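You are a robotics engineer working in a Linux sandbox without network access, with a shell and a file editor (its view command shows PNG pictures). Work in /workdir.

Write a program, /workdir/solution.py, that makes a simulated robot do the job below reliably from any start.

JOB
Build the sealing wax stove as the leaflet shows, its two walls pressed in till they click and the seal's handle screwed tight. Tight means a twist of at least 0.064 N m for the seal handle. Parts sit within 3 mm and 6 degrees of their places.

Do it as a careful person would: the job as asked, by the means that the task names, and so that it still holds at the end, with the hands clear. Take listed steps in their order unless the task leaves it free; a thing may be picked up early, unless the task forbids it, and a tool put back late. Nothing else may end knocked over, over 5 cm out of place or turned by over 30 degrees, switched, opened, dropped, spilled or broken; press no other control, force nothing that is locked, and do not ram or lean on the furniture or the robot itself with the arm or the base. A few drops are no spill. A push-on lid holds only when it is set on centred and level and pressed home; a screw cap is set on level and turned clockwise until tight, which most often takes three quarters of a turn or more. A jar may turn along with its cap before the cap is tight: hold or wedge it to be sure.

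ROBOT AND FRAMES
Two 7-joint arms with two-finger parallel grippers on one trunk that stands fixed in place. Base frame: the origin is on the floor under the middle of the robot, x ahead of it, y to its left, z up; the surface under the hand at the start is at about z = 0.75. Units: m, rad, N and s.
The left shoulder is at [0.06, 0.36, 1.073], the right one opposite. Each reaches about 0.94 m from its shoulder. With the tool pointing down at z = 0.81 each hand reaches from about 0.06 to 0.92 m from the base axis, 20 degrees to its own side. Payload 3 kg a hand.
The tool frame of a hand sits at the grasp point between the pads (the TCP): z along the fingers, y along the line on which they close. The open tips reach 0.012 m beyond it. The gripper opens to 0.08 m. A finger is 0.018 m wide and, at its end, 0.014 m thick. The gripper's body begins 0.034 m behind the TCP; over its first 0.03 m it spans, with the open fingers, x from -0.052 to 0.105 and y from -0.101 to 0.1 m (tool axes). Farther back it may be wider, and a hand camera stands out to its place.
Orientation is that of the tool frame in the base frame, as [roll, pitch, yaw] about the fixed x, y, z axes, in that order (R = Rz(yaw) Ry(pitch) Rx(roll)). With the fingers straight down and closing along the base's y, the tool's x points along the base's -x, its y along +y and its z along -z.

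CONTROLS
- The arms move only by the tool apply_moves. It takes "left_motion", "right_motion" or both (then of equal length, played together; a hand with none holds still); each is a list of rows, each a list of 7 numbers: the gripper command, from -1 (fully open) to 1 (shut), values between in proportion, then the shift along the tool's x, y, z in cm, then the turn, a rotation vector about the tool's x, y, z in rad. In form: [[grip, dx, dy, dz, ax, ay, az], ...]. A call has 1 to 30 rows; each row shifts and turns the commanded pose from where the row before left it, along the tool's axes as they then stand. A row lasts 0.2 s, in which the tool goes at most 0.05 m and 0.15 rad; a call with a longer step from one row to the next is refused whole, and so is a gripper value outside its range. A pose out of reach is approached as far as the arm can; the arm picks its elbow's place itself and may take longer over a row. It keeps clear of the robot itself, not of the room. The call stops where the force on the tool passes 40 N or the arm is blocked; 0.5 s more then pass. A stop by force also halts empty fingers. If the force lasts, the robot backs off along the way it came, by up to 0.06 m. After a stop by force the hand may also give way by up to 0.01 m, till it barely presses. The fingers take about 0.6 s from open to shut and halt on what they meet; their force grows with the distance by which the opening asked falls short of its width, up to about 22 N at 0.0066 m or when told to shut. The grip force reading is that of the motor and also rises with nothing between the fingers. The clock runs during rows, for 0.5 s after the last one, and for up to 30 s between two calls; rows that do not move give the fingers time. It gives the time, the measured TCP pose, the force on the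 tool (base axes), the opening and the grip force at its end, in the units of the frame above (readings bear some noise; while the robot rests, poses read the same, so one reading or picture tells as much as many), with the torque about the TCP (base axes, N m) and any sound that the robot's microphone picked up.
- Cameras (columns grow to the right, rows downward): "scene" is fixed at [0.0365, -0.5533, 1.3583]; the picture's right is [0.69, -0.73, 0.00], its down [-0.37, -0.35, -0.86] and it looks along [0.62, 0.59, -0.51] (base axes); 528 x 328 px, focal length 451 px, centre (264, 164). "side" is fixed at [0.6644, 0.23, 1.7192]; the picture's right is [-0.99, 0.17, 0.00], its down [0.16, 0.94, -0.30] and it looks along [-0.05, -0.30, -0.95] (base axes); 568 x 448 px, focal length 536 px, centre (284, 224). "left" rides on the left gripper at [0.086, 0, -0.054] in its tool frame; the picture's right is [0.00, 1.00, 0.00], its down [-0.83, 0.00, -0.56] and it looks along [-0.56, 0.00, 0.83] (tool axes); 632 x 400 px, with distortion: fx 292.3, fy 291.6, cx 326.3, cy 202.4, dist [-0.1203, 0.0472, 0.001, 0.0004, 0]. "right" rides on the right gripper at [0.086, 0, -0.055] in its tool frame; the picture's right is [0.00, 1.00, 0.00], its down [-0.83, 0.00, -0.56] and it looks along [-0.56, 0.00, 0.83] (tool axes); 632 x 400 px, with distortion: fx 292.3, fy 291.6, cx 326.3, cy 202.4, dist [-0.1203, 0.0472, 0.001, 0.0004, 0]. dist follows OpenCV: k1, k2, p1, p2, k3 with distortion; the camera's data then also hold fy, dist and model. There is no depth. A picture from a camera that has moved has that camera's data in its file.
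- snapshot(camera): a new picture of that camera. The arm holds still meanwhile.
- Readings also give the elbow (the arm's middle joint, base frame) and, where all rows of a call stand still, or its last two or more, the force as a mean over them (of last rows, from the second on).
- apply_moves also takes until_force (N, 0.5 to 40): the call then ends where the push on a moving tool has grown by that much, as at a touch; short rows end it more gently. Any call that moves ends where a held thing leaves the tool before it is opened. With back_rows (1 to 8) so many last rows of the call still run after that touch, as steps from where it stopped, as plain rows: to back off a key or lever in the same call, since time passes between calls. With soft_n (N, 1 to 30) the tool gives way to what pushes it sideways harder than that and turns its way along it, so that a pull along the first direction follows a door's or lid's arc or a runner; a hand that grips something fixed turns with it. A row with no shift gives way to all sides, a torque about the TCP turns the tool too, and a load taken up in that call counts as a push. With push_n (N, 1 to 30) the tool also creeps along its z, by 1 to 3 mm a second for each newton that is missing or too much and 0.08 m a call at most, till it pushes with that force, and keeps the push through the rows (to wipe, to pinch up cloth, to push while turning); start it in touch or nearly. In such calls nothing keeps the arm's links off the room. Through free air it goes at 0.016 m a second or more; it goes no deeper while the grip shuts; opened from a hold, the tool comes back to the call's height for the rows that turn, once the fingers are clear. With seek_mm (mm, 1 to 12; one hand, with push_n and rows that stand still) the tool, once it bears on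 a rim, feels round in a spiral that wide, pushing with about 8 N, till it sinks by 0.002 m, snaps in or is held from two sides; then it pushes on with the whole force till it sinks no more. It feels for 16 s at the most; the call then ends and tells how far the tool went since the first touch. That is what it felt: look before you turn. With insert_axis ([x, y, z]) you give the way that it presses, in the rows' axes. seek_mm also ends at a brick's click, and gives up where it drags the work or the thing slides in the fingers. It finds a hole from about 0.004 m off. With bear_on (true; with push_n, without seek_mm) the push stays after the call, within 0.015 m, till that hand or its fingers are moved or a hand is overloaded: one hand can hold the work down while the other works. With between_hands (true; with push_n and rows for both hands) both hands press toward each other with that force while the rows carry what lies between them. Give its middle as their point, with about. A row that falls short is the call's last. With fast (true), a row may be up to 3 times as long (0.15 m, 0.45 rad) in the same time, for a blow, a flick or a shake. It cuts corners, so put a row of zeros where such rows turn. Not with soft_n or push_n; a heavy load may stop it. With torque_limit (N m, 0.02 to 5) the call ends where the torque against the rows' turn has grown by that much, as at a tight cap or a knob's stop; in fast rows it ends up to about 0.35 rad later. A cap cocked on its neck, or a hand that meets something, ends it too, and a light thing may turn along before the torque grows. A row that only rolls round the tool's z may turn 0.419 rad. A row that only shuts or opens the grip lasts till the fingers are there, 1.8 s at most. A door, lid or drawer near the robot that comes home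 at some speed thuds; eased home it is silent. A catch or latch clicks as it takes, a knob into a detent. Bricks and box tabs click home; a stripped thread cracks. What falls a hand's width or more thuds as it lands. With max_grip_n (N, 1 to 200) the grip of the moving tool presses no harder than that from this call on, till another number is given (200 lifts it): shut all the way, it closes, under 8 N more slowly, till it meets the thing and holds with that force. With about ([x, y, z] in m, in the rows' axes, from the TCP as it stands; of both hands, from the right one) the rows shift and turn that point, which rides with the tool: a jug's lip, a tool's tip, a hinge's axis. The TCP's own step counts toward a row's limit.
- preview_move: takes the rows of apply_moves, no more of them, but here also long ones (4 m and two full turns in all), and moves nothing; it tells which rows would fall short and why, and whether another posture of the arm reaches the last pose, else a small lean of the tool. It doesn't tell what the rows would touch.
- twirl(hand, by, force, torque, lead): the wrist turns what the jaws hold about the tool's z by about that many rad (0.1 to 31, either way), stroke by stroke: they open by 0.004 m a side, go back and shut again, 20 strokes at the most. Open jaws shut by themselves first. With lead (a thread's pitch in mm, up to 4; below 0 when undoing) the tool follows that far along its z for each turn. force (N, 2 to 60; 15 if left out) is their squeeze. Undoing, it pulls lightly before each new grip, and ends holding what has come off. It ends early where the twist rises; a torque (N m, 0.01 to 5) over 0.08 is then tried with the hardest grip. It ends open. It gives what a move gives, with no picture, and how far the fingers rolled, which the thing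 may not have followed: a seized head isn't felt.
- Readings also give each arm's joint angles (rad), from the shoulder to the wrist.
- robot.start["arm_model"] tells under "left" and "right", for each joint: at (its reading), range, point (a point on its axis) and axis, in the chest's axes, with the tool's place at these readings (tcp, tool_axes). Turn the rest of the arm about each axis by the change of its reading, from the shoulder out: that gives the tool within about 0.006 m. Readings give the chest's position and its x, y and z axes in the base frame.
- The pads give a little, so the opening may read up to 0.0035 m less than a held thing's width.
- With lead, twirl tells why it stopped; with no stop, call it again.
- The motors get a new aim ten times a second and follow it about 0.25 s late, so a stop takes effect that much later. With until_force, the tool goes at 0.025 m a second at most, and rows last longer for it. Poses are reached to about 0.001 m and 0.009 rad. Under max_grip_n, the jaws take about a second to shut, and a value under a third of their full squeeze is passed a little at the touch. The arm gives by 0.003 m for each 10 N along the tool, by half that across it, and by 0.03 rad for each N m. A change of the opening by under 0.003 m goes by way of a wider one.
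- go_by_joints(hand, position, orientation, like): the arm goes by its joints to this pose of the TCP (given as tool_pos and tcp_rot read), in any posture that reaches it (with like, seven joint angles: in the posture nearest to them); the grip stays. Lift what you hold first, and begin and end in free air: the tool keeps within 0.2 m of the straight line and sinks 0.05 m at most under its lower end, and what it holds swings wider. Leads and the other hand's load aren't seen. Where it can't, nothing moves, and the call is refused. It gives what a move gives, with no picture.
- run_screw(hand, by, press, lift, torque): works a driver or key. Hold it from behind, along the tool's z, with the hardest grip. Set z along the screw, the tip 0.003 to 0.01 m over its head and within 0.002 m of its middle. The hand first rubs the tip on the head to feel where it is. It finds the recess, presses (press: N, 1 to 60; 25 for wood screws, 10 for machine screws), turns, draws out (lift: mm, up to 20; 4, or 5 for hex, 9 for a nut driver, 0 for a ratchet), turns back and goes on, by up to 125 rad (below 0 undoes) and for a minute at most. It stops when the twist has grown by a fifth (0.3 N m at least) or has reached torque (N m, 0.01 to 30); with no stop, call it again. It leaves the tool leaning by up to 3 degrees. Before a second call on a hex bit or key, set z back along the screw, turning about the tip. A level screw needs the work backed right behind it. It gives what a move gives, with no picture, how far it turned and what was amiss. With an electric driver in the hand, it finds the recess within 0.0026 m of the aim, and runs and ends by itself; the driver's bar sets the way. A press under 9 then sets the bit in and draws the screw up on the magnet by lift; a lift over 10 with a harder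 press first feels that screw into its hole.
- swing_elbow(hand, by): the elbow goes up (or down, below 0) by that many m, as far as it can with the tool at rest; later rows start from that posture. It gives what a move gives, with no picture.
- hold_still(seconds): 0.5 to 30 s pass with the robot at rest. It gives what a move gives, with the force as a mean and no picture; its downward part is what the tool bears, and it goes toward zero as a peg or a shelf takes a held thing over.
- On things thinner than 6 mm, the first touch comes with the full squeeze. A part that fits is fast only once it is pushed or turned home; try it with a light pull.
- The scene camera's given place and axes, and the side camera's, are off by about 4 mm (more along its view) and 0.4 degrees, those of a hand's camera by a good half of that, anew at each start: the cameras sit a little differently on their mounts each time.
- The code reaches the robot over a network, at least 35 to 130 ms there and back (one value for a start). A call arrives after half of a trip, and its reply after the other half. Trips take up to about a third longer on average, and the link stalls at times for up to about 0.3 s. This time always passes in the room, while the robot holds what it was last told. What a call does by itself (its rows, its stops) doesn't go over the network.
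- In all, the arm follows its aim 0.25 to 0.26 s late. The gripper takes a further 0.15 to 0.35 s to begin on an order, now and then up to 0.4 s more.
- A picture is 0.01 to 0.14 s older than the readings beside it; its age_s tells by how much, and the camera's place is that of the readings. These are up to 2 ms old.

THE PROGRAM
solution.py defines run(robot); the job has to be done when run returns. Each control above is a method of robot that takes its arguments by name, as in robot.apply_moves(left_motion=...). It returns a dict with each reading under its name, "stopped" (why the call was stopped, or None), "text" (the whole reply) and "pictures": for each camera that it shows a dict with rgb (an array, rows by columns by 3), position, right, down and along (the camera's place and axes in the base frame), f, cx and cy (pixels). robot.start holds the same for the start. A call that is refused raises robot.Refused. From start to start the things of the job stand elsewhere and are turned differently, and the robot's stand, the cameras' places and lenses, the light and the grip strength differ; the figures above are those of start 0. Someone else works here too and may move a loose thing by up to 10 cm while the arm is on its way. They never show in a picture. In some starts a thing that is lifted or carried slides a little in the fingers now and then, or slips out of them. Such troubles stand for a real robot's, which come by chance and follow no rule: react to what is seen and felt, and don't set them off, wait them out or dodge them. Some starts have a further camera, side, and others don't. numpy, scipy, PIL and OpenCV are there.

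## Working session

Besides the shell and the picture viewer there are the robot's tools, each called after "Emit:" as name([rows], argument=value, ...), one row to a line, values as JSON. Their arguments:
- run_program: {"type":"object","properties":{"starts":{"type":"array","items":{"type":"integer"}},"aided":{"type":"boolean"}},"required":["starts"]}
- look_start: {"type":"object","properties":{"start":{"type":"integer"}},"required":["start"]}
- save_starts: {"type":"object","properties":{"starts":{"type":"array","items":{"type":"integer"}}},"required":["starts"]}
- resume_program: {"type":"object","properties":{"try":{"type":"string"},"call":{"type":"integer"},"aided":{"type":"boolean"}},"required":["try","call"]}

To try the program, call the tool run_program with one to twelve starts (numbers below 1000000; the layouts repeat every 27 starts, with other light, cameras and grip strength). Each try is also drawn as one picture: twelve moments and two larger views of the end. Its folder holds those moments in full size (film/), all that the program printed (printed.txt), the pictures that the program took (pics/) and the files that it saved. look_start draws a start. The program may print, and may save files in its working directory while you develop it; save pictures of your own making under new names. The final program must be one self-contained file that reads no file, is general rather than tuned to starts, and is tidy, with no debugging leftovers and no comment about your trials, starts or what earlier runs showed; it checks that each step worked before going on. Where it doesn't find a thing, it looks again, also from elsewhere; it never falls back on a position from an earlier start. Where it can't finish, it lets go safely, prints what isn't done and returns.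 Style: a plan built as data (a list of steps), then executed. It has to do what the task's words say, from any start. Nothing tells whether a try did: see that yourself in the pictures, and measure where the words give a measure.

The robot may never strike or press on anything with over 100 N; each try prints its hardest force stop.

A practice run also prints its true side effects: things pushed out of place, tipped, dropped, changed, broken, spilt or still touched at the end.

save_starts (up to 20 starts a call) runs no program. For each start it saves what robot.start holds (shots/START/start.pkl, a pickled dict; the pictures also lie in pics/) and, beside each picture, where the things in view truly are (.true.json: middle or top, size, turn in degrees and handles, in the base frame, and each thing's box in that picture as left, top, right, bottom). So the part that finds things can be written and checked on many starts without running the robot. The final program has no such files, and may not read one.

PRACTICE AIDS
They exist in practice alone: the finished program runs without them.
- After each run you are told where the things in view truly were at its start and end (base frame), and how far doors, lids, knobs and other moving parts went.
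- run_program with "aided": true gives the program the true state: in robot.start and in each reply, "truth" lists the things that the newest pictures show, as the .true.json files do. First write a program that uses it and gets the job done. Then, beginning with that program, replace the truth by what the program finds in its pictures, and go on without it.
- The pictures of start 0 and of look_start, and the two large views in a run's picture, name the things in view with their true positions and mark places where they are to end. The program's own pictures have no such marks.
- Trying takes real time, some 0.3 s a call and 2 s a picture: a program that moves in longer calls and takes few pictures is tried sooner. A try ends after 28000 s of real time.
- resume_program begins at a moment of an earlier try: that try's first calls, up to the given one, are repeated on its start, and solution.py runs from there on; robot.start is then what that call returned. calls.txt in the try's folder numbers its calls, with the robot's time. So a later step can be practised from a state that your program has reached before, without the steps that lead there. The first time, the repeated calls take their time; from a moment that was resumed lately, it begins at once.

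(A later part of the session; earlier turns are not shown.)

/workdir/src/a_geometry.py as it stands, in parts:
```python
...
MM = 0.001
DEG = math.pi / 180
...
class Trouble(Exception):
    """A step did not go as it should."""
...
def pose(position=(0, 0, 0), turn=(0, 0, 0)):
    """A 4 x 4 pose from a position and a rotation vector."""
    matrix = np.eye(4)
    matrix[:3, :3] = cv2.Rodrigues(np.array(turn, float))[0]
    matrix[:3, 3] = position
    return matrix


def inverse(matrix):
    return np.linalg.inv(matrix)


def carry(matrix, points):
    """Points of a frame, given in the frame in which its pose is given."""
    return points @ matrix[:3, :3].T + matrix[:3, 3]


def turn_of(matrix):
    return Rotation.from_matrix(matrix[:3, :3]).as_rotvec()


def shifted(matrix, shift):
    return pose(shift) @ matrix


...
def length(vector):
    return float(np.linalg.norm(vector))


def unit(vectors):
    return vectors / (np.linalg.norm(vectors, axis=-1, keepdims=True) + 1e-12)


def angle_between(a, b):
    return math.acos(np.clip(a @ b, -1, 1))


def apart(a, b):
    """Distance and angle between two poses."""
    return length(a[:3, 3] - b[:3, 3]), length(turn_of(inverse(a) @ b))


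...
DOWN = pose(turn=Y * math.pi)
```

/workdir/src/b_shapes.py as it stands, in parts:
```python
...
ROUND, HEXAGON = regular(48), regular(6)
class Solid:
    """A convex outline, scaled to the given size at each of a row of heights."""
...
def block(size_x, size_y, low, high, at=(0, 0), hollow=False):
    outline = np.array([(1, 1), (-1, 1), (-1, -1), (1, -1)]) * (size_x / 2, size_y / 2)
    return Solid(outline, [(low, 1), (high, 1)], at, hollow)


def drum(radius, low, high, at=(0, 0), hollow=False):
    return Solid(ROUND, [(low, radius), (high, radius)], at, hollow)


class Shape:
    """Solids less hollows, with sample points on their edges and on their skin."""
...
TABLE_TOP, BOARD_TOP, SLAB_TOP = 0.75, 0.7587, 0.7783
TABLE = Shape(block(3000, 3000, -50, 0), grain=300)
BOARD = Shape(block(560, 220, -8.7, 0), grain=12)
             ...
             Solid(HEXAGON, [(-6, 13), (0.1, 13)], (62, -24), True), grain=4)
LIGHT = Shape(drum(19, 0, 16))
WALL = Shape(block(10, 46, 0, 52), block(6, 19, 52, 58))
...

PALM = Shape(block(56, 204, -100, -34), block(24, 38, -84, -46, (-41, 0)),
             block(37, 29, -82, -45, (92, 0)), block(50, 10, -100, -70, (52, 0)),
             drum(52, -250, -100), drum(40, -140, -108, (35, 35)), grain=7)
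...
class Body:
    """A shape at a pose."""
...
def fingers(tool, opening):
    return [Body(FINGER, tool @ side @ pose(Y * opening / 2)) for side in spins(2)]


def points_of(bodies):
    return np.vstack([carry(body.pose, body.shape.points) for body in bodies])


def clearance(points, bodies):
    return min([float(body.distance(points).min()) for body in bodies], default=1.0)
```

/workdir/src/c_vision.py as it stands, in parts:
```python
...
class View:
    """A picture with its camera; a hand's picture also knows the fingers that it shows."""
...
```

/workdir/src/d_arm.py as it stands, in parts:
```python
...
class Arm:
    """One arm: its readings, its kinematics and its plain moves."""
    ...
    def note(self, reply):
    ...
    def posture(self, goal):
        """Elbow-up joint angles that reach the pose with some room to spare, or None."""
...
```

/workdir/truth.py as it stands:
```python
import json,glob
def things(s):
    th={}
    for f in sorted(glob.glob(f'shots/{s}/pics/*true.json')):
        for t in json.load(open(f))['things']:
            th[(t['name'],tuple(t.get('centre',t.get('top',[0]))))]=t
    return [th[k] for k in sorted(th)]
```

View /tmp/a.png

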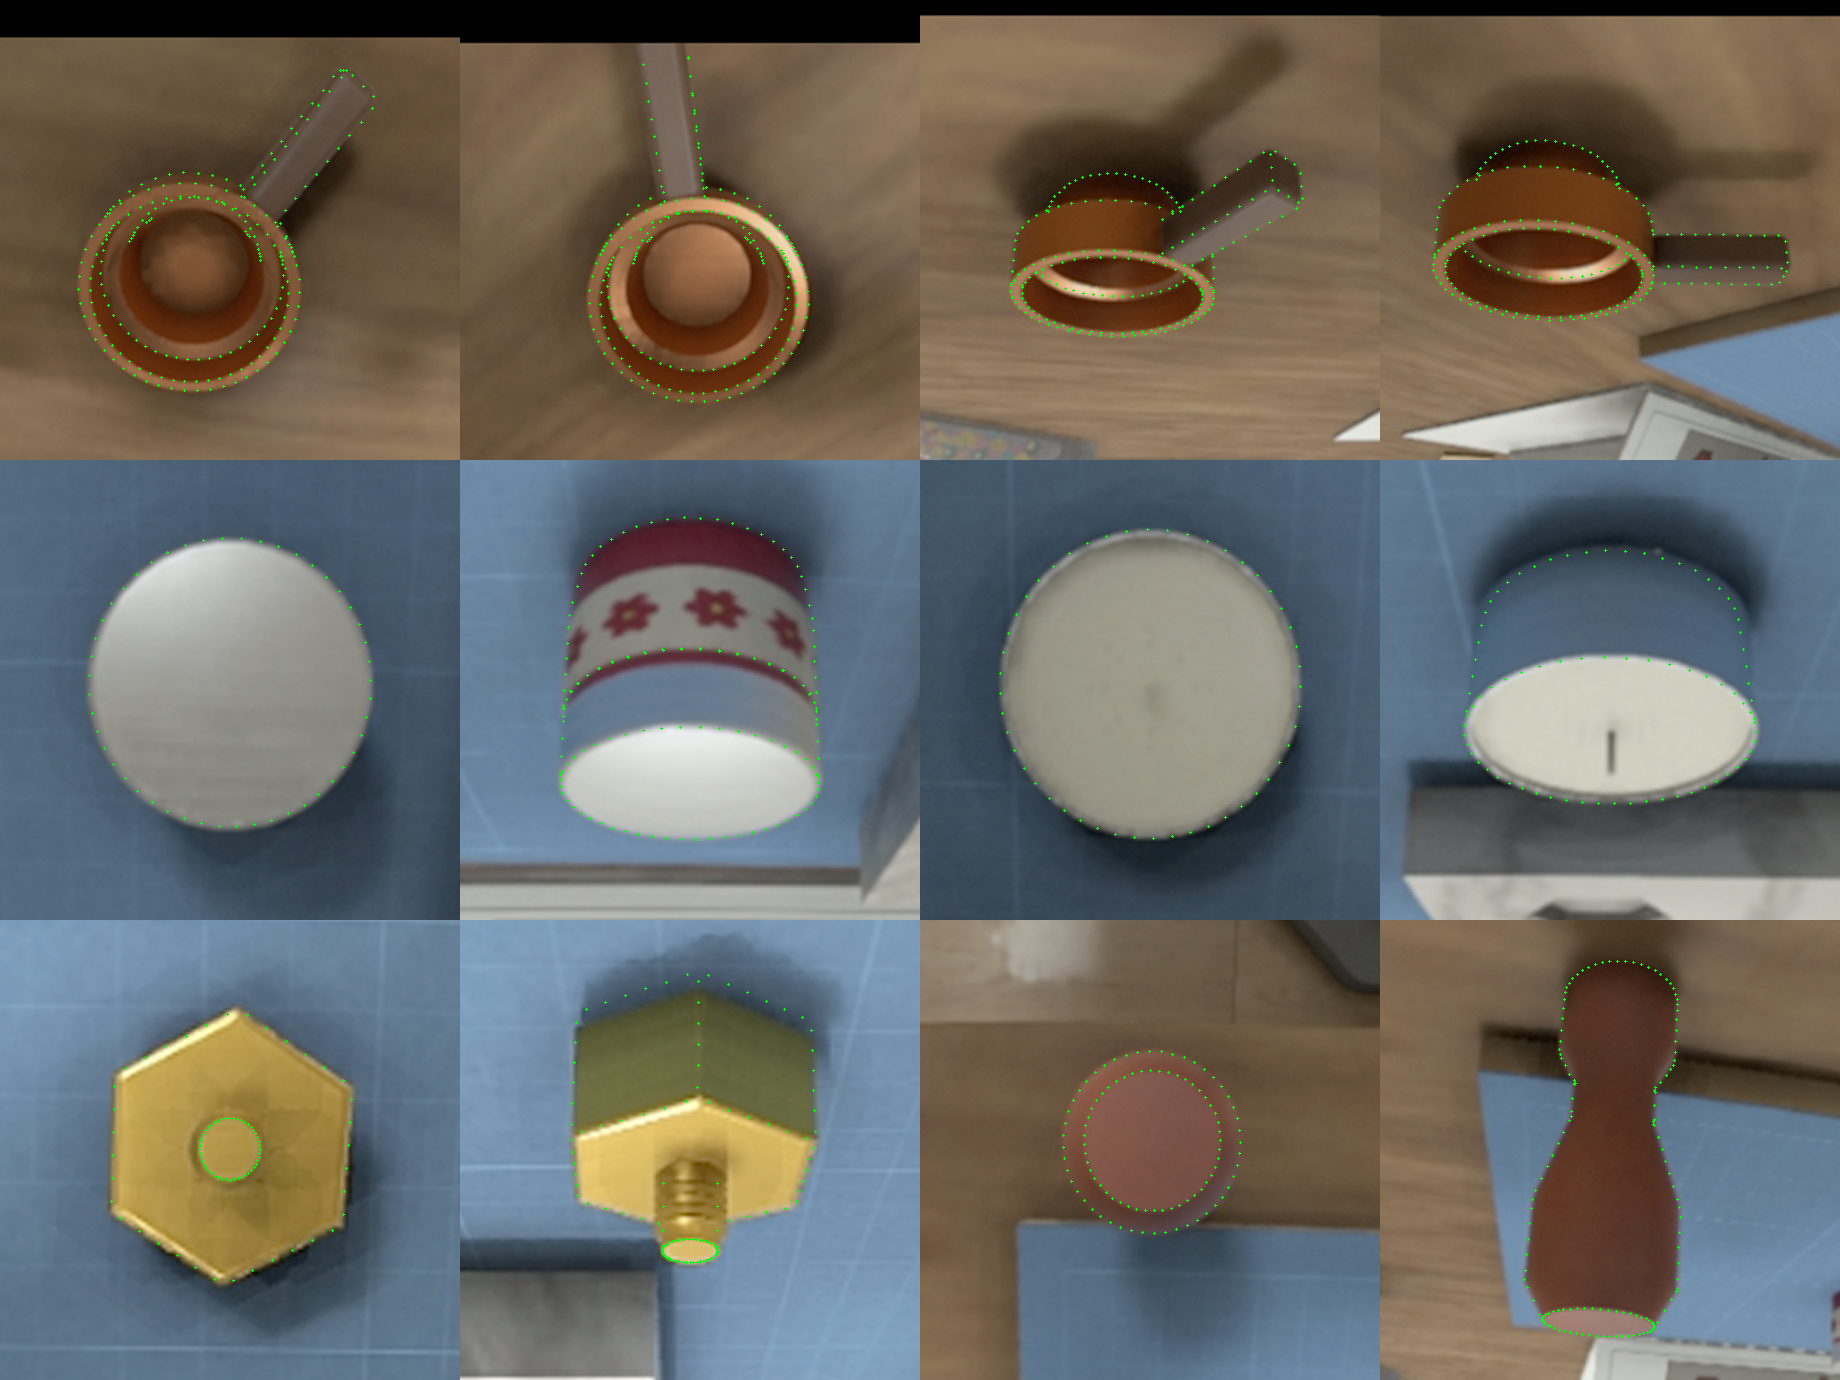

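```bash
cd /workdir/src && python - <<'EOF'
s=open('b_shapes.py').read()
a=s.index('LIGHT = Shape'); b=s.index('PALM = Shape')
s=s[:a]+'''LIGHT = Shape(Solid(ROUND, [(0, 18.2), (16, 19.2)]))
WALL = Shape(block(10, 46, 0, 52), block(6, 19, 52, 58))
HOB = Shape(block(96, 50, 0, 4), drum(17.3, -0.1, 4.1, hollow=True),
            block(8.7, 21.5, -0.1, 4.1, (-37, 0), True), block(8.7, 21.5, -0.1, 4.1, (37, 0), True))
PAN = Shape(Solid(ROUND, [(0, 13.4), (11, 16.8)]), drum(20.5, 11, 21), block(7, 26.5, 13.3, 20, (0, -32.2)),
            Solid(ROUND, [(2, 12.3), (10.2, 15), (11.8, 18.3), (21.1, 18.3)], hollow=True))
POT = Shape(drum(16, 0.7, 29))
HEAD = Shape(Solid(HEXAGON, [(1.2, 12.4), (14, 12.4)]), Solid(ROUND, [(14, 3.6), (21, 3.6), (23.2, 2.9)]),
             grain=2)
HANDLE = Shape(Solid(ROUND, [(0, 10.4), (11.5, 10.5), (17.6, 7.3), (26, 7.3), (42, 12.4), (55.7, 12.4),
                             (62, 9)]))
LEAFLET = Shape(block(420, 60, 0, 292, (0, 30)), grain=12)

'''+s[b:]
open('b_shapes.py','w').write(s)
EOF
cat >> d_arm.py <<'EOF'

    def bearing(self, tool):
        """The tool's position, its lean, and its yaw as counted within the wrist's range."""
        lean = unit(np.cross(-Z, tool[:3, 2])) * angle_between(-Z, tool[:3, 2])
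        yaw = turn_of(pose(turn=-lean) @ tool @ DOWN)[2]
        reach = tool[:3, 3] - self.points[0]
        middle = math.atan2(reach[1], reach[0]) - self.outward * math.pi / 4
        return np.r_[tool[:3, 3], lean, middle + (yaw - middle + math.pi) % (2 * math.pi) - math.pi]

    def path(self, stations, pace=0.045):
        """One pose for each row on the way from here through the stations."""
        poses = []
        for a, b in itertools.pairwise(map(self.bearing, [self.tool, *stations])):
            change = b - a
            count = math.ceil(max(length(change[:3]) / pace, (length(change[3:6]) + abs(change[6])) / 0.14))
            for at in np.linspace(a, b, count + 1)[1:]:
                poses.append(pose(at[:3], at[3:6]) @ pose(turn=Z * at[6]) @ DOWN)
        return poses

    def rows(self, poses, still=0):
        steps = [inverse(a) @ b for a, b in itertools.pairwise([self.tool, *poses])] + [np.eye(4)] * still
        return [[1 - self.opening / 0.04, *map(float, step[:3, 3] * 100), *map(float, turn_of(step))]
                for step in steps]

    def play(self, rows, **options):
        """Runs the rows and tells why they were stopped, if they were."""
        for first in range(0, len(rows), 30):
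            reply = self.note(self.robot.apply_moves(**{self.side + "_motion": rows[first:first + 30]}, **options))
            if reply["stopped"]:
                return reply["stopped"]
        return None

    def can_follow(self, poses):
        rows = self.rows(poses)[:30]
        return not rows or "short" not in self.robot.preview_move(**{self.side + "_motion": rows})["text"]

    def set_opening(self, opening, **options):
        self.opening = min(opening, 0.08)
        self.play(self.rows([], still=1), **options)
EOF
cat > e_bench.py <<'EOF'
from c_vision import *  # dev
from d_arm import *  # dev


# ---------------------------------------------------------------------------- moving about

EYE = np.array([0.086, 0, -0.054])
CRUISE = TABLE_TOP + 0.098


class Bench:
    """What is known to stand on the table, and the ways in which the hands move over it."""

    def __init__(self, robot):
        self.robot = robot
        self.arms = [Arm(robot, "left"), Arm(robot, "right")]
        self.bodies = {"table": Body(TABLE, pose(Z * TABLE_TOP))}
        self.held = None
        self.heading = 0.0

    def scene(self, *without):
        return [body for name, body in self.bodies.items() if name not in without]

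    def hand_points(self, tool, opening):
        load = [Body(self.held.shape, tool @ self.held.pose)] if self.held else []
        return points_of([Body(PALM, tool), *fingers(tool, opening), *load])

    def is_free(self, arm, poses, margin=6 * MM):
        points = self.hand_points(np.eye(4), max(arm.opening, arm.width))[::2]
        return all(clearance(carry(tool, points), self.scene()) > margin for tool in poses)

    def raised(self, arm, tool):
        """The pose, lifted till hand and load are above all loose things."""
        return shifted(tool, Z * max(0, CRUISE - self.hand_points(tool, arm.width)[:, 2].min()))

    def route(self, arm, goal):
        """A way to the goal, up, across and down, that is clear of all that is known."""
        forward = pose(turn=Z * self.heading)[:3, 0]
        for rise, back in ((0, 0), (0.03, 0), (0.06, 0), (0.06, 0.06), (0.1, 0.12)):
            first, last = self.raised(arm, arm.tool), self.raised(arm, goal)
            detour = [shifted(end, Z * rise - forward * back) for end in (first, last)]
            if self.is_free(arm, arm.path([first, *detour, last], 0.02)[len(arm.path([first], 0.02)):]):
                return arm.path([first, *detour, last, goal])
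        raise Trouble(f"no free way for the {arm.side} hand")

    def travel(self, arm, goal):
        """Takes the hand to a pose in free air."""
        for other in self.arms:
            if other is not arm and length((other.tool - goal)[:2, 3]) < 0.42:
                self.park(other)
        for attempt in range(3):
            if attempt == 1:
                arm.note(self.robot.swing_elbow(hand=arm.side, by=0.3))
            if attempt == 2:
                self.unwind(arm)
            poses = self.route(arm, goal)
            if attempt == 2 or arm.can_follow(poses):
                stopped = arm.play(arm.rows(poses, still=2))
                if stopped:
                    raise Trouble(f"the {arm.side} hand was stopped on its way: {stopped}")
                distance, angle = apart(arm.tool, goal)
                if distance < 4 * MM and angle < 2 * DEG:
                    return
        raise Trouble(f"the {arm.side} hand does not get to its place")

    def rest_pose(self, arm):
        return pose((0.40, arm.outward * 0.46, TABLE_TOP + 0.27)) @ DOWN

    def unwind(self, arm):
        """Brings the arm back to its plain posture, away from the work."""
        rest = self.rest_pose(arm)
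        clear = shifted(arm.tool, (min(0, 0.45 - arm.tool[0, 3]), 0, max(0, rest[2, 3] - arm.tool[2, 3])))
        arm.play(arm.rows(arm.path([self.raised(arm, arm.tool), clear])))
        arm.note(self.robot.go_by_joints(
            hand=arm.side, position=rest[:3, 3].tolist(), like=arm.posture(rest).tolist(),
            orientation=Rotation.from_matrix(rest[:3, :3]).as_euler("xyz").tolist()))

    def park(self, arm):
        rest = self.rest_pose(arm)
        if apart(arm.tool, rest)[0] > 0.05:
            held, self.held = self.held, None
            arm.play(arm.rows(self.route(arm, rest)))
            self.held = held

    def vantage(self, arm, target, height=0.14, aside=0.0, turn=0.0):
        """A free pose in reach from which the hand's camera sees the target, or None."""
        for back, pitch in ((0.62, 0), (0.85, 0), (1.05, 8), (1.3, 18), (1.7, 28)):
            tool = pose(target, Z * (self.heading + turn)) \
                @ pose((-back * height, aside, height), -Y * pitch * DEG) @ DOWN @ pose(-EYE)
            tool = self.raised(arm, tool)
            if self.is_free(arm, [tool], 12 * MM) and arm.posture(tool) is not None:
                return tool
        return None

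    def snap(self, arm):
        return View(self.robot.snapshot(camera=arm.side)["pictures"][arm.side], arm)

    def look(self, arm, target, stands):
        """Pictures of the target from those of the stands (height, aside, turn) that can be reached."""
        views = []
        for stand in stands:
            tool = self.vantage(arm, target, *stand)
            if tool is not None:
                self.travel(arm, tool)
                views.append(self.snap(arm))
        return views
EOF
cat > /workdir/dev/collect.py <<'EOF'
import sys, pickle, time
sys.path.insert(0,'/workdir/src'); sys.path.insert(0,'/workdir')
from e_bench import *
def run(robot):
    B=Bench(robot); L,R=B.arms; T={}
    def learn(r):
        for t in r.get('truth',[]): T.setdefault(t['name'],{})[tuple(np.round(np.array(t['centre'])[:2]/0.004).astype(int))]=t
    learn(robot.start); log=[]; tag=['start']
    def snap(arm):
        r=robot.snapshot(camera=arm.side); learn(r)
        p=dict(r['pictures'][arm.side]); 
        log.append(dict(tag=tag[0],side=arm.side,tool=arm.tool,width=arm.width,picture=p,truth=r.get('truth'),joints=arm.joints))
        print(tag[0],arm.side,arm.reply['clock'],arm.tool[:3,3].round(3),arm.joints.round(2))
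    B.snap=snap
    one=lambda n:list(T[n].values())[-1]
    b=one('blue project board'); BP=pose((*b['centre'][:2],BOARD_TOP),Z*b['yaw']*DEG); B.heading=(b['yaw']+90)*DEG
    B.bodies['board']=Body(BOARD,BP); B.bodies['leaflet']=Body(LEAFLET,BP@pose((0.03,0.122,-0.0087),-X*25*DEG))
    s=np.array([*one('stone slab')['centre'][:2],SLAB_TOP])
    def look(t,arm,target,stands):
        tag[0]=t
        try: B.look(arm,target,stands)
        except (Trouble,robot.Refused) as e: print('TROUBLE',t,e)
    cal=lambda a:[(0.17,0,-a*55*DEG),(0.13,0,0),(0.19,0,a*55*DEG)]
    close=[(0.14,0.07,0),(0.14,-0.07,0)]
    look('survey',L,carry(BP,np.array([-0.13,-0.02,0])),[(0.27,0,0)])
    look('calib',L,s,cal(1))
    look('hob',L,np.array(one('hob plate')['centre']),close)
    look('walls',L,carry(BP,np.array([-0.204,0.056,0.03])),close)
    look('survey',R,carry(BP,np.array([0.32,-0.02,0])),[(0.27,0,0)])
    look('survey',R,carry(BP,np.array([0.08,-0.02,0])),[(0.27,0,0)])
    look('calib',R,s,cal(-1))
    for n,k in [('tea light','light'),('melting pan','pan'),('wax bead pot','pot'),('six-sided seal head','head'),('seal handle','handle')]:
        c=np.array(one(n)['centre']); look(k,L if c[1]>0.12 else R,c,close)
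    pickle.dump(dict(start={k:v for k,v in robot.start.items()},log=log),open('data.pkl','wb'))
EOF
cat > /workdir/dev/fake.py <<'EOF'
"""kinematic stand-in for the robot, for dry runs"""
from lib import *
from d_arm import *
from truth import things
import os
class Fake:
    class Refused(Exception): pass
    def __init__(s,n):
        s.start=pickle.load(open(f'/workdir/shots/{n}/start.pkl','rb')); d=os.getcwd(); os.chdir('/workdir'); s.start['truth']=things(n); os.chdir(d)
        s.r={k:v for k,v in s.start.items() if k!='pictures'}; s.r['text']=''; s.calls=0
    def apply_moves(s,**k):
        s.calls+=1
        for side in('left','right'):
            rows=k.get(side+'_motion')
            if rows is None: continue
            assert 1<=len(rows)<=30
            T=pose(s.r[side+'_tool_pos']); T[:3,:3]=Rotation.from_euler('xyz',s.r[side+'_tcp_rot']).as_matrix()
            for r in rows:
                assert length(r[1:4])<=5 and length(r[4:])<=0.15 and -1<=r[0]<=1,r
                T=T@pose(np.array(r[1:4])/100,r[4:])
            s.r=dict(s.r); s.r[side+'_tool_pos']=T[:3,3]; s.r[side+'_tcp_rot']=Rotation.from_matrix(T[:3,:3]).as_euler('xyz'); s.r['clock']+=0.2*len(rows)+0.6
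            s.r[side+'_gripper_width']=0.04*(1-rows[-1][0])
        return s.r
    def preview_move(s,**k): return {'text':'every row is in reach'}
    def snapshot(s,camera): return {'pictures':s.start['pictures']}
EOF
cd /workdir/dev; mkdir -p /tmp/dry; cd /tmp/dry; python - <<'EOF'
import sys; sys.path.insert(0,'/workdir/dev')
from fake import *
import collect
for n in (3,22):
    t=time.time(); f=Fake(n); collect.run(f); print(n,f.calls,time.time()-t)
EOF
```

```text
survey left 4.6 [0.48 0.07 0.97] [0.1  0.   0.   2.08 0.   1.06 0.1 ]
calib left 7.0 [0.65 0.11 0.89] [0.1  0.   0.   2.08 0.   1.06 0.1 ]
calib left 9.4 [0.67 0.11 0.86] [0.1  0.   0.   2.08 0.   1.06 0.1 ]
hob left 11.8 [0.41 0.21 0.86] [0.1  0.   0.   2.08 0.   1.06 0.1 ]
hob left 13.600000000000001 [0.51 0.11 0.86] [0.1  0.   0.   2.08 0.   1.06 0.1 ]
walls left 15.400000000000002 [0.49 0.29 0.88] [0.1  0.   0.   2.08 0.   1.06 0.1 ]
walls left 17.200000000000003 [0.59 0.19 0.88] [0.1  0.   0.   2.08 0.   1.06 0.1 ]
survey right 20.400000000000002 [ 0.8  -0.24  0.97] [ 0.34 -0.19  0.09  2.32  0.02  1.    0.42]
survey right 25.0 [ 0.63 -0.07  0.97] [ 0.34 -0.19  0.09  2.32  0.02  1.    0.42]
calib right 27.4 [0.67 0.09 0.89] [ 0.34 -0.19  0.09  2.32  0.02  1.    0.42]
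calib right 29.799999999999997 [0.67 0.11 0.86] [ 0.34 -0.19  0.09  2.32  0.02  1.    0.42]
calib right 32.199999999999996 [0.64 0.11 0.91] [ 0.34 -0.19  0.09  2.32  0.02  1.    0.42]
light right 34.599999999999994 [0.47 0.13 0.86] [ 0.34 -0.19  0.09  2.32  0.02  1.    0.42]
light right 36.39999999999999 [0.57 0.03 0.86] [ 0.34 -0.19  0.09  2.32  0.02  1.    0.42]
pan right 38.599999999999994 [ 0.69 -0.17  0.86] [ 0.34 -0.19  0.09  2.32  0.02  1.    0.42]
pan right 40.39999999999999 [ 0.79 -0.27  0.86] [ 0.34 -0.19  0.09  2.32  0.02  1.    0.42]
pot right 42.99999999999999 [ 0.56 -0.03  0.86] [ 0.34 -0.19  0.09  2.32  0.02  1.    0.42]
pot right 44.79999999999999 [ 0.65 -0.13  0.86] [ 0.34 -0.19  0.09  2.32  0.02  1.    0.42]
head right 46.59999999999999 [ 0.77 -0.04  0.86] [ 0.34 -0.19  0.09  2.32  0.02  1.    0.42]
head right 48.59999999999999 [ 0.84 -0.17  0.89] [ 0.34 -0.19  0.09  2.32  0.02  1.    0.42]
handle right 50.19999999999999 [ 0.78 -0.21  0.87] [ 0.34 -0.19  0.09  2.32  0.02  1.    0.42]
handle right 51.999999999999986 [ 0.85 -0.34  0.87] [ 0.34 -0.19  0.09  2.32  0.02  1.    0.42]
3 24 0.6338579654693604
survey left 4.2 [0.59 0.11 0.97] [ 0.08 -0.05  0.02  2.2   0.    0.99  0.1 ]
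calib left 6.6 [ 0.74 -0.    0.89] [ 0.08 -0.05  0.02  2.2   0.    0.99  0.1 ]
calib left 9.0 [ 0.76 -0.02  0.86] [ 0.08 -0.05  0.02  2.2   0.    0.99  0.1 ]
calib left 11.4 [ 0.74 -0.04  0.91] [ 0.08 -0.05  0.02  2.2   0.    0.99  0.1 ]
hob left 14.0 [0.64 0.26 0.86] [ 0.08 -0.05  0.02  2.2   0.    0.99  0.1 ]
hob left 15.8 [0.64 0.12 0.86] [ 0.08 -0.05  0.02  2.2   0.    0.99  0.1 ]
walls left 17.6 [0.75 0.25 0.88] [ 0.08 -0.05  0.02  2.2   0.    0.99  0.1 ]
walls left 19.400000000000002 [0.75 0.11 0.88] [ 0.08 -0.05  0.02  2.2   0.    0.99  0.1 ]
survey right 21.6 [ 0.59 -0.34  0.97] [ 0.13  0.11  0.08  1.9  -0.01  1.13  0.22]
survey right 26.8 [ 0.59 -0.1   0.97] [ 0.13  0.11  0.08  1.9  -0.01  1.13  0.22]
calib right 29.2 [ 0.74 -0.03  0.89] [ 0.13  0.11  0.08  1.9  -0.01  1.13  0.22]
calib right 31.599999999999998 [ 0.76 -0.02  0.86] [ 0.13  0.11  0.08  1.9  -0.01  1.13  0.22]
calib right 34.199999999999996 [0.74 0.01 0.91] [ 0.13  0.11  0.08  1.9  -0.01  1.13  0.22]
light right 36.599999999999994 [ 0.57 -0.04  0.86] [ 0.13  0.11  0.08  1.9  -0.01  1.13  0.22]
light right 38.39999999999999 [ 0.57 -0.18  0.86] [ 0.13  0.11  0.08  1.9  -0.01  1.13  0.22]
pan right 40.19999999999999 [ 0.73 -0.17  0.86] [ 0.13  0.11  0.08  1.9  -0.01  1.13  0.22]
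pan right 41.999999999999986 [ 0.73 -0.32  0.86] [ 0.13  0.11  0.08  1.9  -0.01  1.13  0.22]
pot right 44.79999999999998 [0.6  0.03 0.86] [ 0.13  0.11  0.08  1.9  -0.01  1.13  0.22]
pot right 46.59999999999998 [ 0.6  -0.11  0.86] [ 0.13  0.11  0.08  1.9  -0.01  1.13  0.22]
head right 48.79999999999998 [ 0.8  -0.28  0.86] [ 0.13  0.11  0.08  1.9  -0.01  1.13  0.22]
head right 50.59999999999998 [ 0.8  -0.42  0.86] [ 0.13  0.11  0.08  1.9  -0.01  1.13  0.22]
handle right 53.19999999999998 [ 0.73 -0.1   0.88] [ 0.13  0.11  0.08  1.9  -0.01  1.13  0.22]
handle right 54.99999999999998 [ 0.73 -0.24  0.88] [ 0.13  0.11  0.08  1.9  -0.01  1.13  0.22]
22 25 0.5169920921325684
```

```bash
cd /workdir; cp dev/collect.py solution.py
```

```text
(no output)
```

Emit:
run_program(starts=[0,1,3,8,9,10,14,18,20,23,22,11], aided=true)

```text
start 0: the program ran to its end; ended at 57 s after 71 calls; force stops 0; side effects: none; picture: runs/010_start0/film.png
truly, at the start (base frame, m): stone slab middle [0.657, -0.094, 0.769], turned -167.0 degrees; tea light middle [0.614, -0.253, 0.767], turned 112.0 degrees; hob plate middle [0.584, 0.203, 0.769], turned -88.0 degrees; melting pan middle [0.55, 0.045, 0.769], turned -169.0 degrees; wax bead pot middle [0.677, -0.256, 0.773], turned -41.0 degrees; six-sided seal head middle [0.529, -0.207, 0.766], turned -144.0 degrees; side wall middle [0.694, 0.236, 0.788], turned -88.0 degrees; side wall middle [0.695, 0.176, 0.788], turned -88.0 degrees; seal handle middle [0.737, -0.354, 0.781], turned -7.0 degrees; blue project board middle [0.645, -0.001, 0.759], turned -88.0 degrees; wax stove leaflet middle [0.887, -0.09, 0.883], turned -92.0 degrees
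truly, at the end (base frame, m): stone slab middle [0.657, -0.094, 0.769], turned -167.0 degrees; tea light middle [0.614, -0.253, 0.767], turned 112.0 degrees; hob plate middle [0.584, 0.203, 0.769], turned -88.0 degrees; melting pan middle [0.55, 0.045, 0.769], turned -169.0 degrees; wax bead pot middle [0.677, -0.256, 0.773], turned -41.0 degrees; six-sided seal head middle [0.529, -0.207, 0.766], turned -144.0 degrees; side wall middle [0.694, 0.236, 0.788], turned -88.0 degrees; side wall middle [0.695, 0.176, 0.788], turned -88.0 degrees; seal handle middle [0.737, -0.354, 0.781], turned -7.0 degrees; pond sticker pack middle [0.961, -0.479, 0.769], turned -135.0 degrees; lilac sticker pack middle [0.961, -0.482, 0.769], turned -135.0 degrees; checked sticker pack middle [0.956, -0.51, 0.777], turned -135.0 degrees; night sticker pack middle [0.964, -0.485, 0.771], turned -135.0 degrees; rosebud sticker pack middle [0.965, -0.497, 0.777], turned -135.0 degrees; tulip sticker pack middle [0.966, -0.492, 0.776], turned -135.0 degrees; posy sticker pack middle [0.968, -0.504, 0.778], turned -135.0 degrees
survey left 3.5 [0.539 0.126 0.975] [ 0.31  0.08  0.15  2.24 -0.01  0.82  0.5 ]
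calib left 6.0 [ 0.646 -0.078  0.894] [ 0.44  0.78  0.28  1.39 -0.23  1.   -0.16]
calib left 8.5 [ 0.662 -0.094  0.861] [ 0.58  0.9   0.1   1.25 -0.09  1.    0.72]
calib left 11.0 [ 0.64  -0.121  0.914] [ 0.74  0.82 -0.07  1.24  0.05  1.08  1.67]
hob left 13.9 [0.58  0.274 0.862] [ 0.19  0.28 -0.02  2.31  0.01  0.55  0.19]
hob left 15.8 [0.586 0.132 0.859] [ 0.37  0.39  0.04  2.14 -0.03  0.61  0.46]
walls left 17.9 [0.69  0.274 0.876] [ 0.15  0.51 -0.01  1.88  0.01  0.75  0.16]
walls left 19.8 [0.696 0.135 0.874] [ 0.32  0.62  0.02  1.7  -0.02  0.82  0.38]
survey right 21.8 [ 0.554 -0.325  0.973] [ 0.11 -0.02 -0.04  2.36 -0.    0.8   0.04]
survey right 26.9 [ 0.547 -0.084  0.974] [ 0.35  0.15  0.18  2.14 -0.04  0.85  0.51]
calib right 29.4 [ 0.646 -0.11   0.895] [ 0.19  0.49  0.23  1.87 -0.16  0.8  -0.49]
calib right 31.9 [ 0.663 -0.094  0.86 ] [ 0.36  0.6   0.05  1.78 -0.04  0.75  0.4 ]
calib right 34.5 [ 0.638 -0.069  0.915] [ 0.56  0.48 -0.11  1.83  0.06  0.84  1.35]
light right 37.0 [ 0.609 -0.183  0.861] [ 0.29  0.4   0.02  2.12 -0.01  0.62  0.29]
light right 38.9 [ 0.615 -0.322  0.859] [ 0.1   0.36 -0.03  2.2   0.01  0.58  0.02]
pan right 42.2 [0.547 0.116 0.86 ] [ 0.68  0.66  0.11  1.68 -0.09  0.81  0.79]
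pan right 44.1 [ 0.552 -0.026  0.861] [ 0.51  0.44  0.09  2.05 -0.06  0.65  0.6 ]
pot right 46.2 [ 0.674 -0.187  0.861] [ 0.25  0.54  0.03  1.88 -0.02  0.71  0.26]
pot right 48.1 [ 0.679 -0.326  0.861] [ 0.06  0.5  -0.01  1.95  0.    0.7   0.02]
head right 50.5 [ 0.526 -0.137  0.86 ] [ 0.36  0.27  0.09  2.34 -0.04  0.54  0.44]
head right 52.6 [ 0.53  -0.277  0.859] [0.16 0.18 0.01 2.48 0.   0.48 0.13]
handle right 54.9 [ 0.733 -0.284  0.868] [ 0.15  0.63 -0.04  1.7   0.04  0.81  0.05]
handle right 56.8 [ 0.739 -0.423  0.868] [-0.03  0.65 -0.07  1.67  0.05  0.83 -0.16]

start 1: the program ran to its end; ended at 66 s after 83 calls; force stops 0; side effects: none; picture: runs/010_start1/film.png
truly, at the start (base frame, m): stone slab middle [0.457, 0.128, 0.769], turned 94.0 degrees; tea light middle [0.377, -0.051, 0.763], turned -170.0 degrees; hob plate middle [0.434, 0.294, 0.769], turned -88.0 degrees; melting pan middle [0.579, 0.059, 0.769], turned -120.0 degrees; wax bead pot middle [0.498, -0.167, 0.773], turned 170.0 degrees; six-sided seal head middle [0.447, -0.228, 0.761], turned 139.0 degrees; side wall middle [0.543, 0.327, 0.788], turned -88.0 degrees; side wall middle [0.545, 0.267, 0.788], turned -88.0 degrees; seal handle middle [0.525, -0.117, 0.79], turned 93.0 degrees; blue project board middle [0.496, 0.091, 0.759], turned -88.0 degrees; wax stove leaflet middle [0.735, 0.06, 0.883], turned -90.0 degrees; index card middle [0.69, 0.34, 0.751], turned -87.0 degrees
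truly, at the end (base frame, m): stone slab middle [0.457, 0.128, 0.769], turned 94.0 degrees; hob plate middle [0.434, 0.294, 0.769], turned -88.0 degrees; melting pan middle [0.579, 0.059, 0.769], turned -120.0 degrees; wax bead pot middle [0.498, -0.167, 0.773], turned 170.0 degrees; six-sided seal head middle [0.447, -0.228, 0.761], turned 139.0 degrees; side wall middle [0.543, 0.327, 0.788], turned -88.0 degrees; side wall middle [0.545, 0.267, 0.788], turned -88.0 degrees; seal handle middle [0.525, -0.117, 0.79], turned 93.0 degrees; blue project board middle [0.496, 0.091, 0.759], turned -88.0 degrees; wax stove leaflet middle [0.735, 0.06, 0.883], turned -90.0 degrees; tulip sticker pack middle [0.816, -0.392, 0.776], turned -135.0 degrees; rosebud sticker pack middle [0.815, -0.397, 0.777], turned -135.0 degrees; checked sticker pack middle [0.806, -0.41, 0.777], turned -135.0 degrees; posy sticker pack middle [0.818, -0.404, 0.778], turned -135.0 degrees; mint-edged sticker pack middle [0.836, -0.402, 0.778], turned -135.0 degrees; bunny sticker pack middle [0.833, -0.417, 0.784], turned -135.0 degrees
truly, parts that move: print key slides from 0 (shut) to 2 (open) mm: -0 at the start, -0 to -0 on the way, -0 at the end
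survey left 5.2 [0.388 0.216 0.974] [ 0.18 -0.45  0.25  2.79  0.15  0.8   0.33]
calib left 7.7 [0.447 0.143 0.896] [ 0.28  0.01  0.23  2.58  0.    0.55 -0.41]
calib left 10.2 [0.462 0.13  0.859] [ 0.34  0.16  0.17  2.52 -0.06  0.46  0.6 ]
calib left 12.9 [0.44  0.101 0.914] [ 0.44  0.    0.16  2.52 -0.    0.61  1.6 ]
hob left 15.5 [0.431 0.365 0.86 ] [ 0.18 -0.06 -0.2   2.82 -0.03  0.38  0.04]
hob left 17.4 [0.436 0.222 0.859] [ 0.35  0.01 -0.    2.73  0.    0.4   0.39]
walls left 21.6 [0.542 0.367 0.873] [ 0.14  0.16 -0.15  2.46  0.05  0.52 -0.02]
walls left 23.5 [0.548 0.226 0.873] [ 0.32  0.21 -0.05  2.38  0.02  0.55  0.29]
survey right 28.7 [ 0.404 -0.231  0.975] [ 0.21 -0.41  0.15  2.76  0.1   0.79  0.24]
survey right 33.0 [0.396 0.011 0.974] [ 0.36 -0.01  0.48  2.35  0.    0.8   0.8 ]
calib right 35.5 [0.447 0.112 0.894] [ 0.4   0.47  0.5   1.98 -0.31  0.78  0.1 ]
calib right 38.0 [0.461 0.127 0.862] [ 0.6   0.54  0.3   1.91 -0.23  0.72  0.99]
calib right 40.6 [0.438 0.154 0.914] [ 0.8   0.46  0.15  1.86 -0.09  0.83  1.92]
light right 43.1 [0.376 0.018 0.861] [ 0.58  0.22  0.28  2.42 -0.13  0.51  0.94]
light right 45.0 [ 0.376 -0.12   0.86 ] [ 0.42  0.    0.23  2.74 -0.    0.4   0.62]
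pan right 47.9 [0.578 0.131 0.857] [ 0.61  0.77  0.19  1.5  -0.17  0.89  0.82]
pan right 50.0 [ 0.581 -0.013  0.859] [ 0.42  0.52  0.18  1.93 -0.14  0.7   0.64]
pot right 52.0 [ 0.494 -0.096  0.861] [ 0.34  0.25  0.2   2.37 -0.09  0.53  0.57]
pot right 53.9 [ 0.5   -0.238  0.862] [ 0.15  0.13  0.12  2.55 -0.04  0.46  0.26]
head right 55.6 [ 0.444 -0.158  0.861] [ 0.27  0.08  0.21  2.62 -0.03  0.43  0.47]
head right 57.5 [ 0.448 -0.298  0.861] [ 0.1  -0.01  0.06  2.75 -0.01  0.4   0.13]
handle right 61.9 [ 0.522 -0.048  0.877] [ 0.38  0.33  0.21  2.2  -0.11  0.62  0.64]
handle right 66.0 [ 0.526 -0.188  0.877] [ 0.2   0.18  0.15  2.41 -0.06  0.55  0.36]

start 3: the program ran to its end; ended at 62 s after 74 calls; force stops 0; side effects: none; picture: runs/010_start3/film.png
truly, at the start (base frame, m): stone slab middle [0.67, 0.107, 0.769], turned -41.0 degrees; tea light middle [0.525, 0.081, 0.767], turned -121.0 degrees; hob plate middle [0.463, 0.159, 0.769], turned -45.0 degrees; melting pan middle [0.745, -0.22, 0.764], turned 37.0 degrees; wax bead pot middle [0.605, -0.08, 0.769], turned 114.0 degrees; six-sided seal head middle [0.847, -0.062, 0.77], turned 94.0 degrees; side wall middle [0.52, 0.258, 0.788], turned -45.0 degrees; side wall middle [0.562, 0.216, 0.788], turned -45.0 degrees; seal handle middle [0.825, -0.262, 0.781], turned 176.0 degrees; index card middle [0.601, 0.375, 0.751], turned -42.0 degrees; index card middle [0.686, 0.46, 0.751], turned -45.0 degrees; wax stove leaflet middle [0.862, 0.159, 0.883], turned -45.0 degrees; blue project board middle [0.647, 0.053, 0.759], turned -45.0 degrees; print key middle [0.837, 0.556, 0.814], slid to -0.0 (shut 0.0, open 0.002); printer power switch middle [0.81, 0.604, 0.813],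 slid to 0.0 (shut 0.0, open 0.012)
truly, at the end (base frame, m): stone slab middle [0.67, 0.107, 0.769], turned -41.0 degrees; tea light middle [0.525, 0.081, 0.767], turned -121.0 degrees; hob plate middle [0.463, 0.159, 0.769], turned -45.0 degrees; melting pan middle [0.745, -0.22, 0.764], turned 37.0 degrees; wax bead pot middle [0.605, -0.08, 0.769], turned 114.0 degrees; six-sided seal head middle [0.847, -0.062, 0.77], turned 94.0 degrees; side wall middle [0.52, 0.258, 0.788], turned -45.0 degrees; side wall middle [0.562, 0.216, 0.788], turned -45.0 degrees; seal handle middle [0.825, -0.262, 0.781], turned 176.0 degrees; index card middle [0.601, 0.375, 0.751], turned -42.0 degrees; index card middle [0.686, 0.46, 0.751], turned -45.0 degrees
truly, parts that move: print key slides from 0 (shut) to 2 (open) mm: -0 at the start, -0 to -0 on the way, -0 at the end; printer power switch slides from 0 (shut) to 12 (open) mm: 0 at the start, 0 to 0 on the way, 0 at the end; wax warmer switch slides from 0 (shut) to 12 (open) mm: 0 at the start, 0 to 0 on the way, 0 at the end
survey left 4.8 [0.484 0.07  0.976] [ 0.33  0.02  0.27  2.31 -0.01  0.8   1.39]
calib left 9.5 [0.651 0.11  0.894] [ 0.17  0.51  0.25  1.86 -0.17  0.79  0.34]
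calib left 12.1 [0.674 0.109 0.861] [ 0.33  0.61  0.06  1.76 -0.05  0.77  1.2 ]
hob left 14.8 [0.414 0.206 0.86 ] [ 0.32 -0.02  0.09  2.77  0.01  0.39  1.18]
hob left 19.4 [0.512 0.108 0.862] [ 0.39  0.27  0.12  2.34 -0.05  0.54  1.33]
walls left 21.4 [0.494 0.286 0.876] [ 0.17  0.05 -0.    2.6  -0.    0.49  0.96]
walls left 23.4 [0.59  0.185 0.875] [ 0.27  0.32  0.05  2.2  -0.03  0.62  1.12]
survey right 26.8 [ 0.803 -0.248  0.973] [ 0.22  0.75 -0.1   1.2   0.06  1.19 -0.66]
survey right 31.6 [ 0.63  -0.075  0.974] [ 0.51  0.36 -0.05  1.83  0.03  0.95 -0.34]
calib right 34.2 [0.676 0.088 0.893] [ 0.54  0.89  0.14  1.18 -0.12  1.08 -1.07]
calib right 36.8 [0.674 0.111 0.862] [ 0.66  0.98 -0.02  1.08  0.01  1.08 -0.13]
calib right 39.5 [0.638 0.111 0.914] [ 0.83  0.8  -0.2   1.3   0.17  1.06  0.78]
light right 42.1 [0.475 0.13  0.86 ] [0.87 0.56 0.   1.85 0.   0.74 0.08]
light right 44.0 [0.574 0.03  0.859] [ 0.7   0.56 -0.05  1.84  0.04  0.74 -0.16]
pan right 46.6 [ 0.696 -0.17   0.862] [ 0.37  0.61 -0.09  1.76  0.07  0.78 -0.54]
pan right 48.6 [ 0.794 -0.271  0.858] [ 0.19  0.84 -0.1   1.35  0.09  0.95 -0.71]
pot right 51.6 [ 0.552 -0.03   0.86 ] [ 0.64  0.44 -0.04  2.06  0.03  0.65 -0.22]
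pot right 53.8 [ 0.653 -0.131  0.861] [ 0.44  0.54 -0.07  1.88  0.06  0.72 -0.45]
head right 55.9 [ 0.775 -0.036  0.86 ] [ 0.47  1.05 -0.08  0.97  0.07  1.12 -0.39]
head right 58.0 [ 0.836 -0.172  0.884] [ 0.19  0.89  0.03  1.28  0.22  0.72 -0.72]
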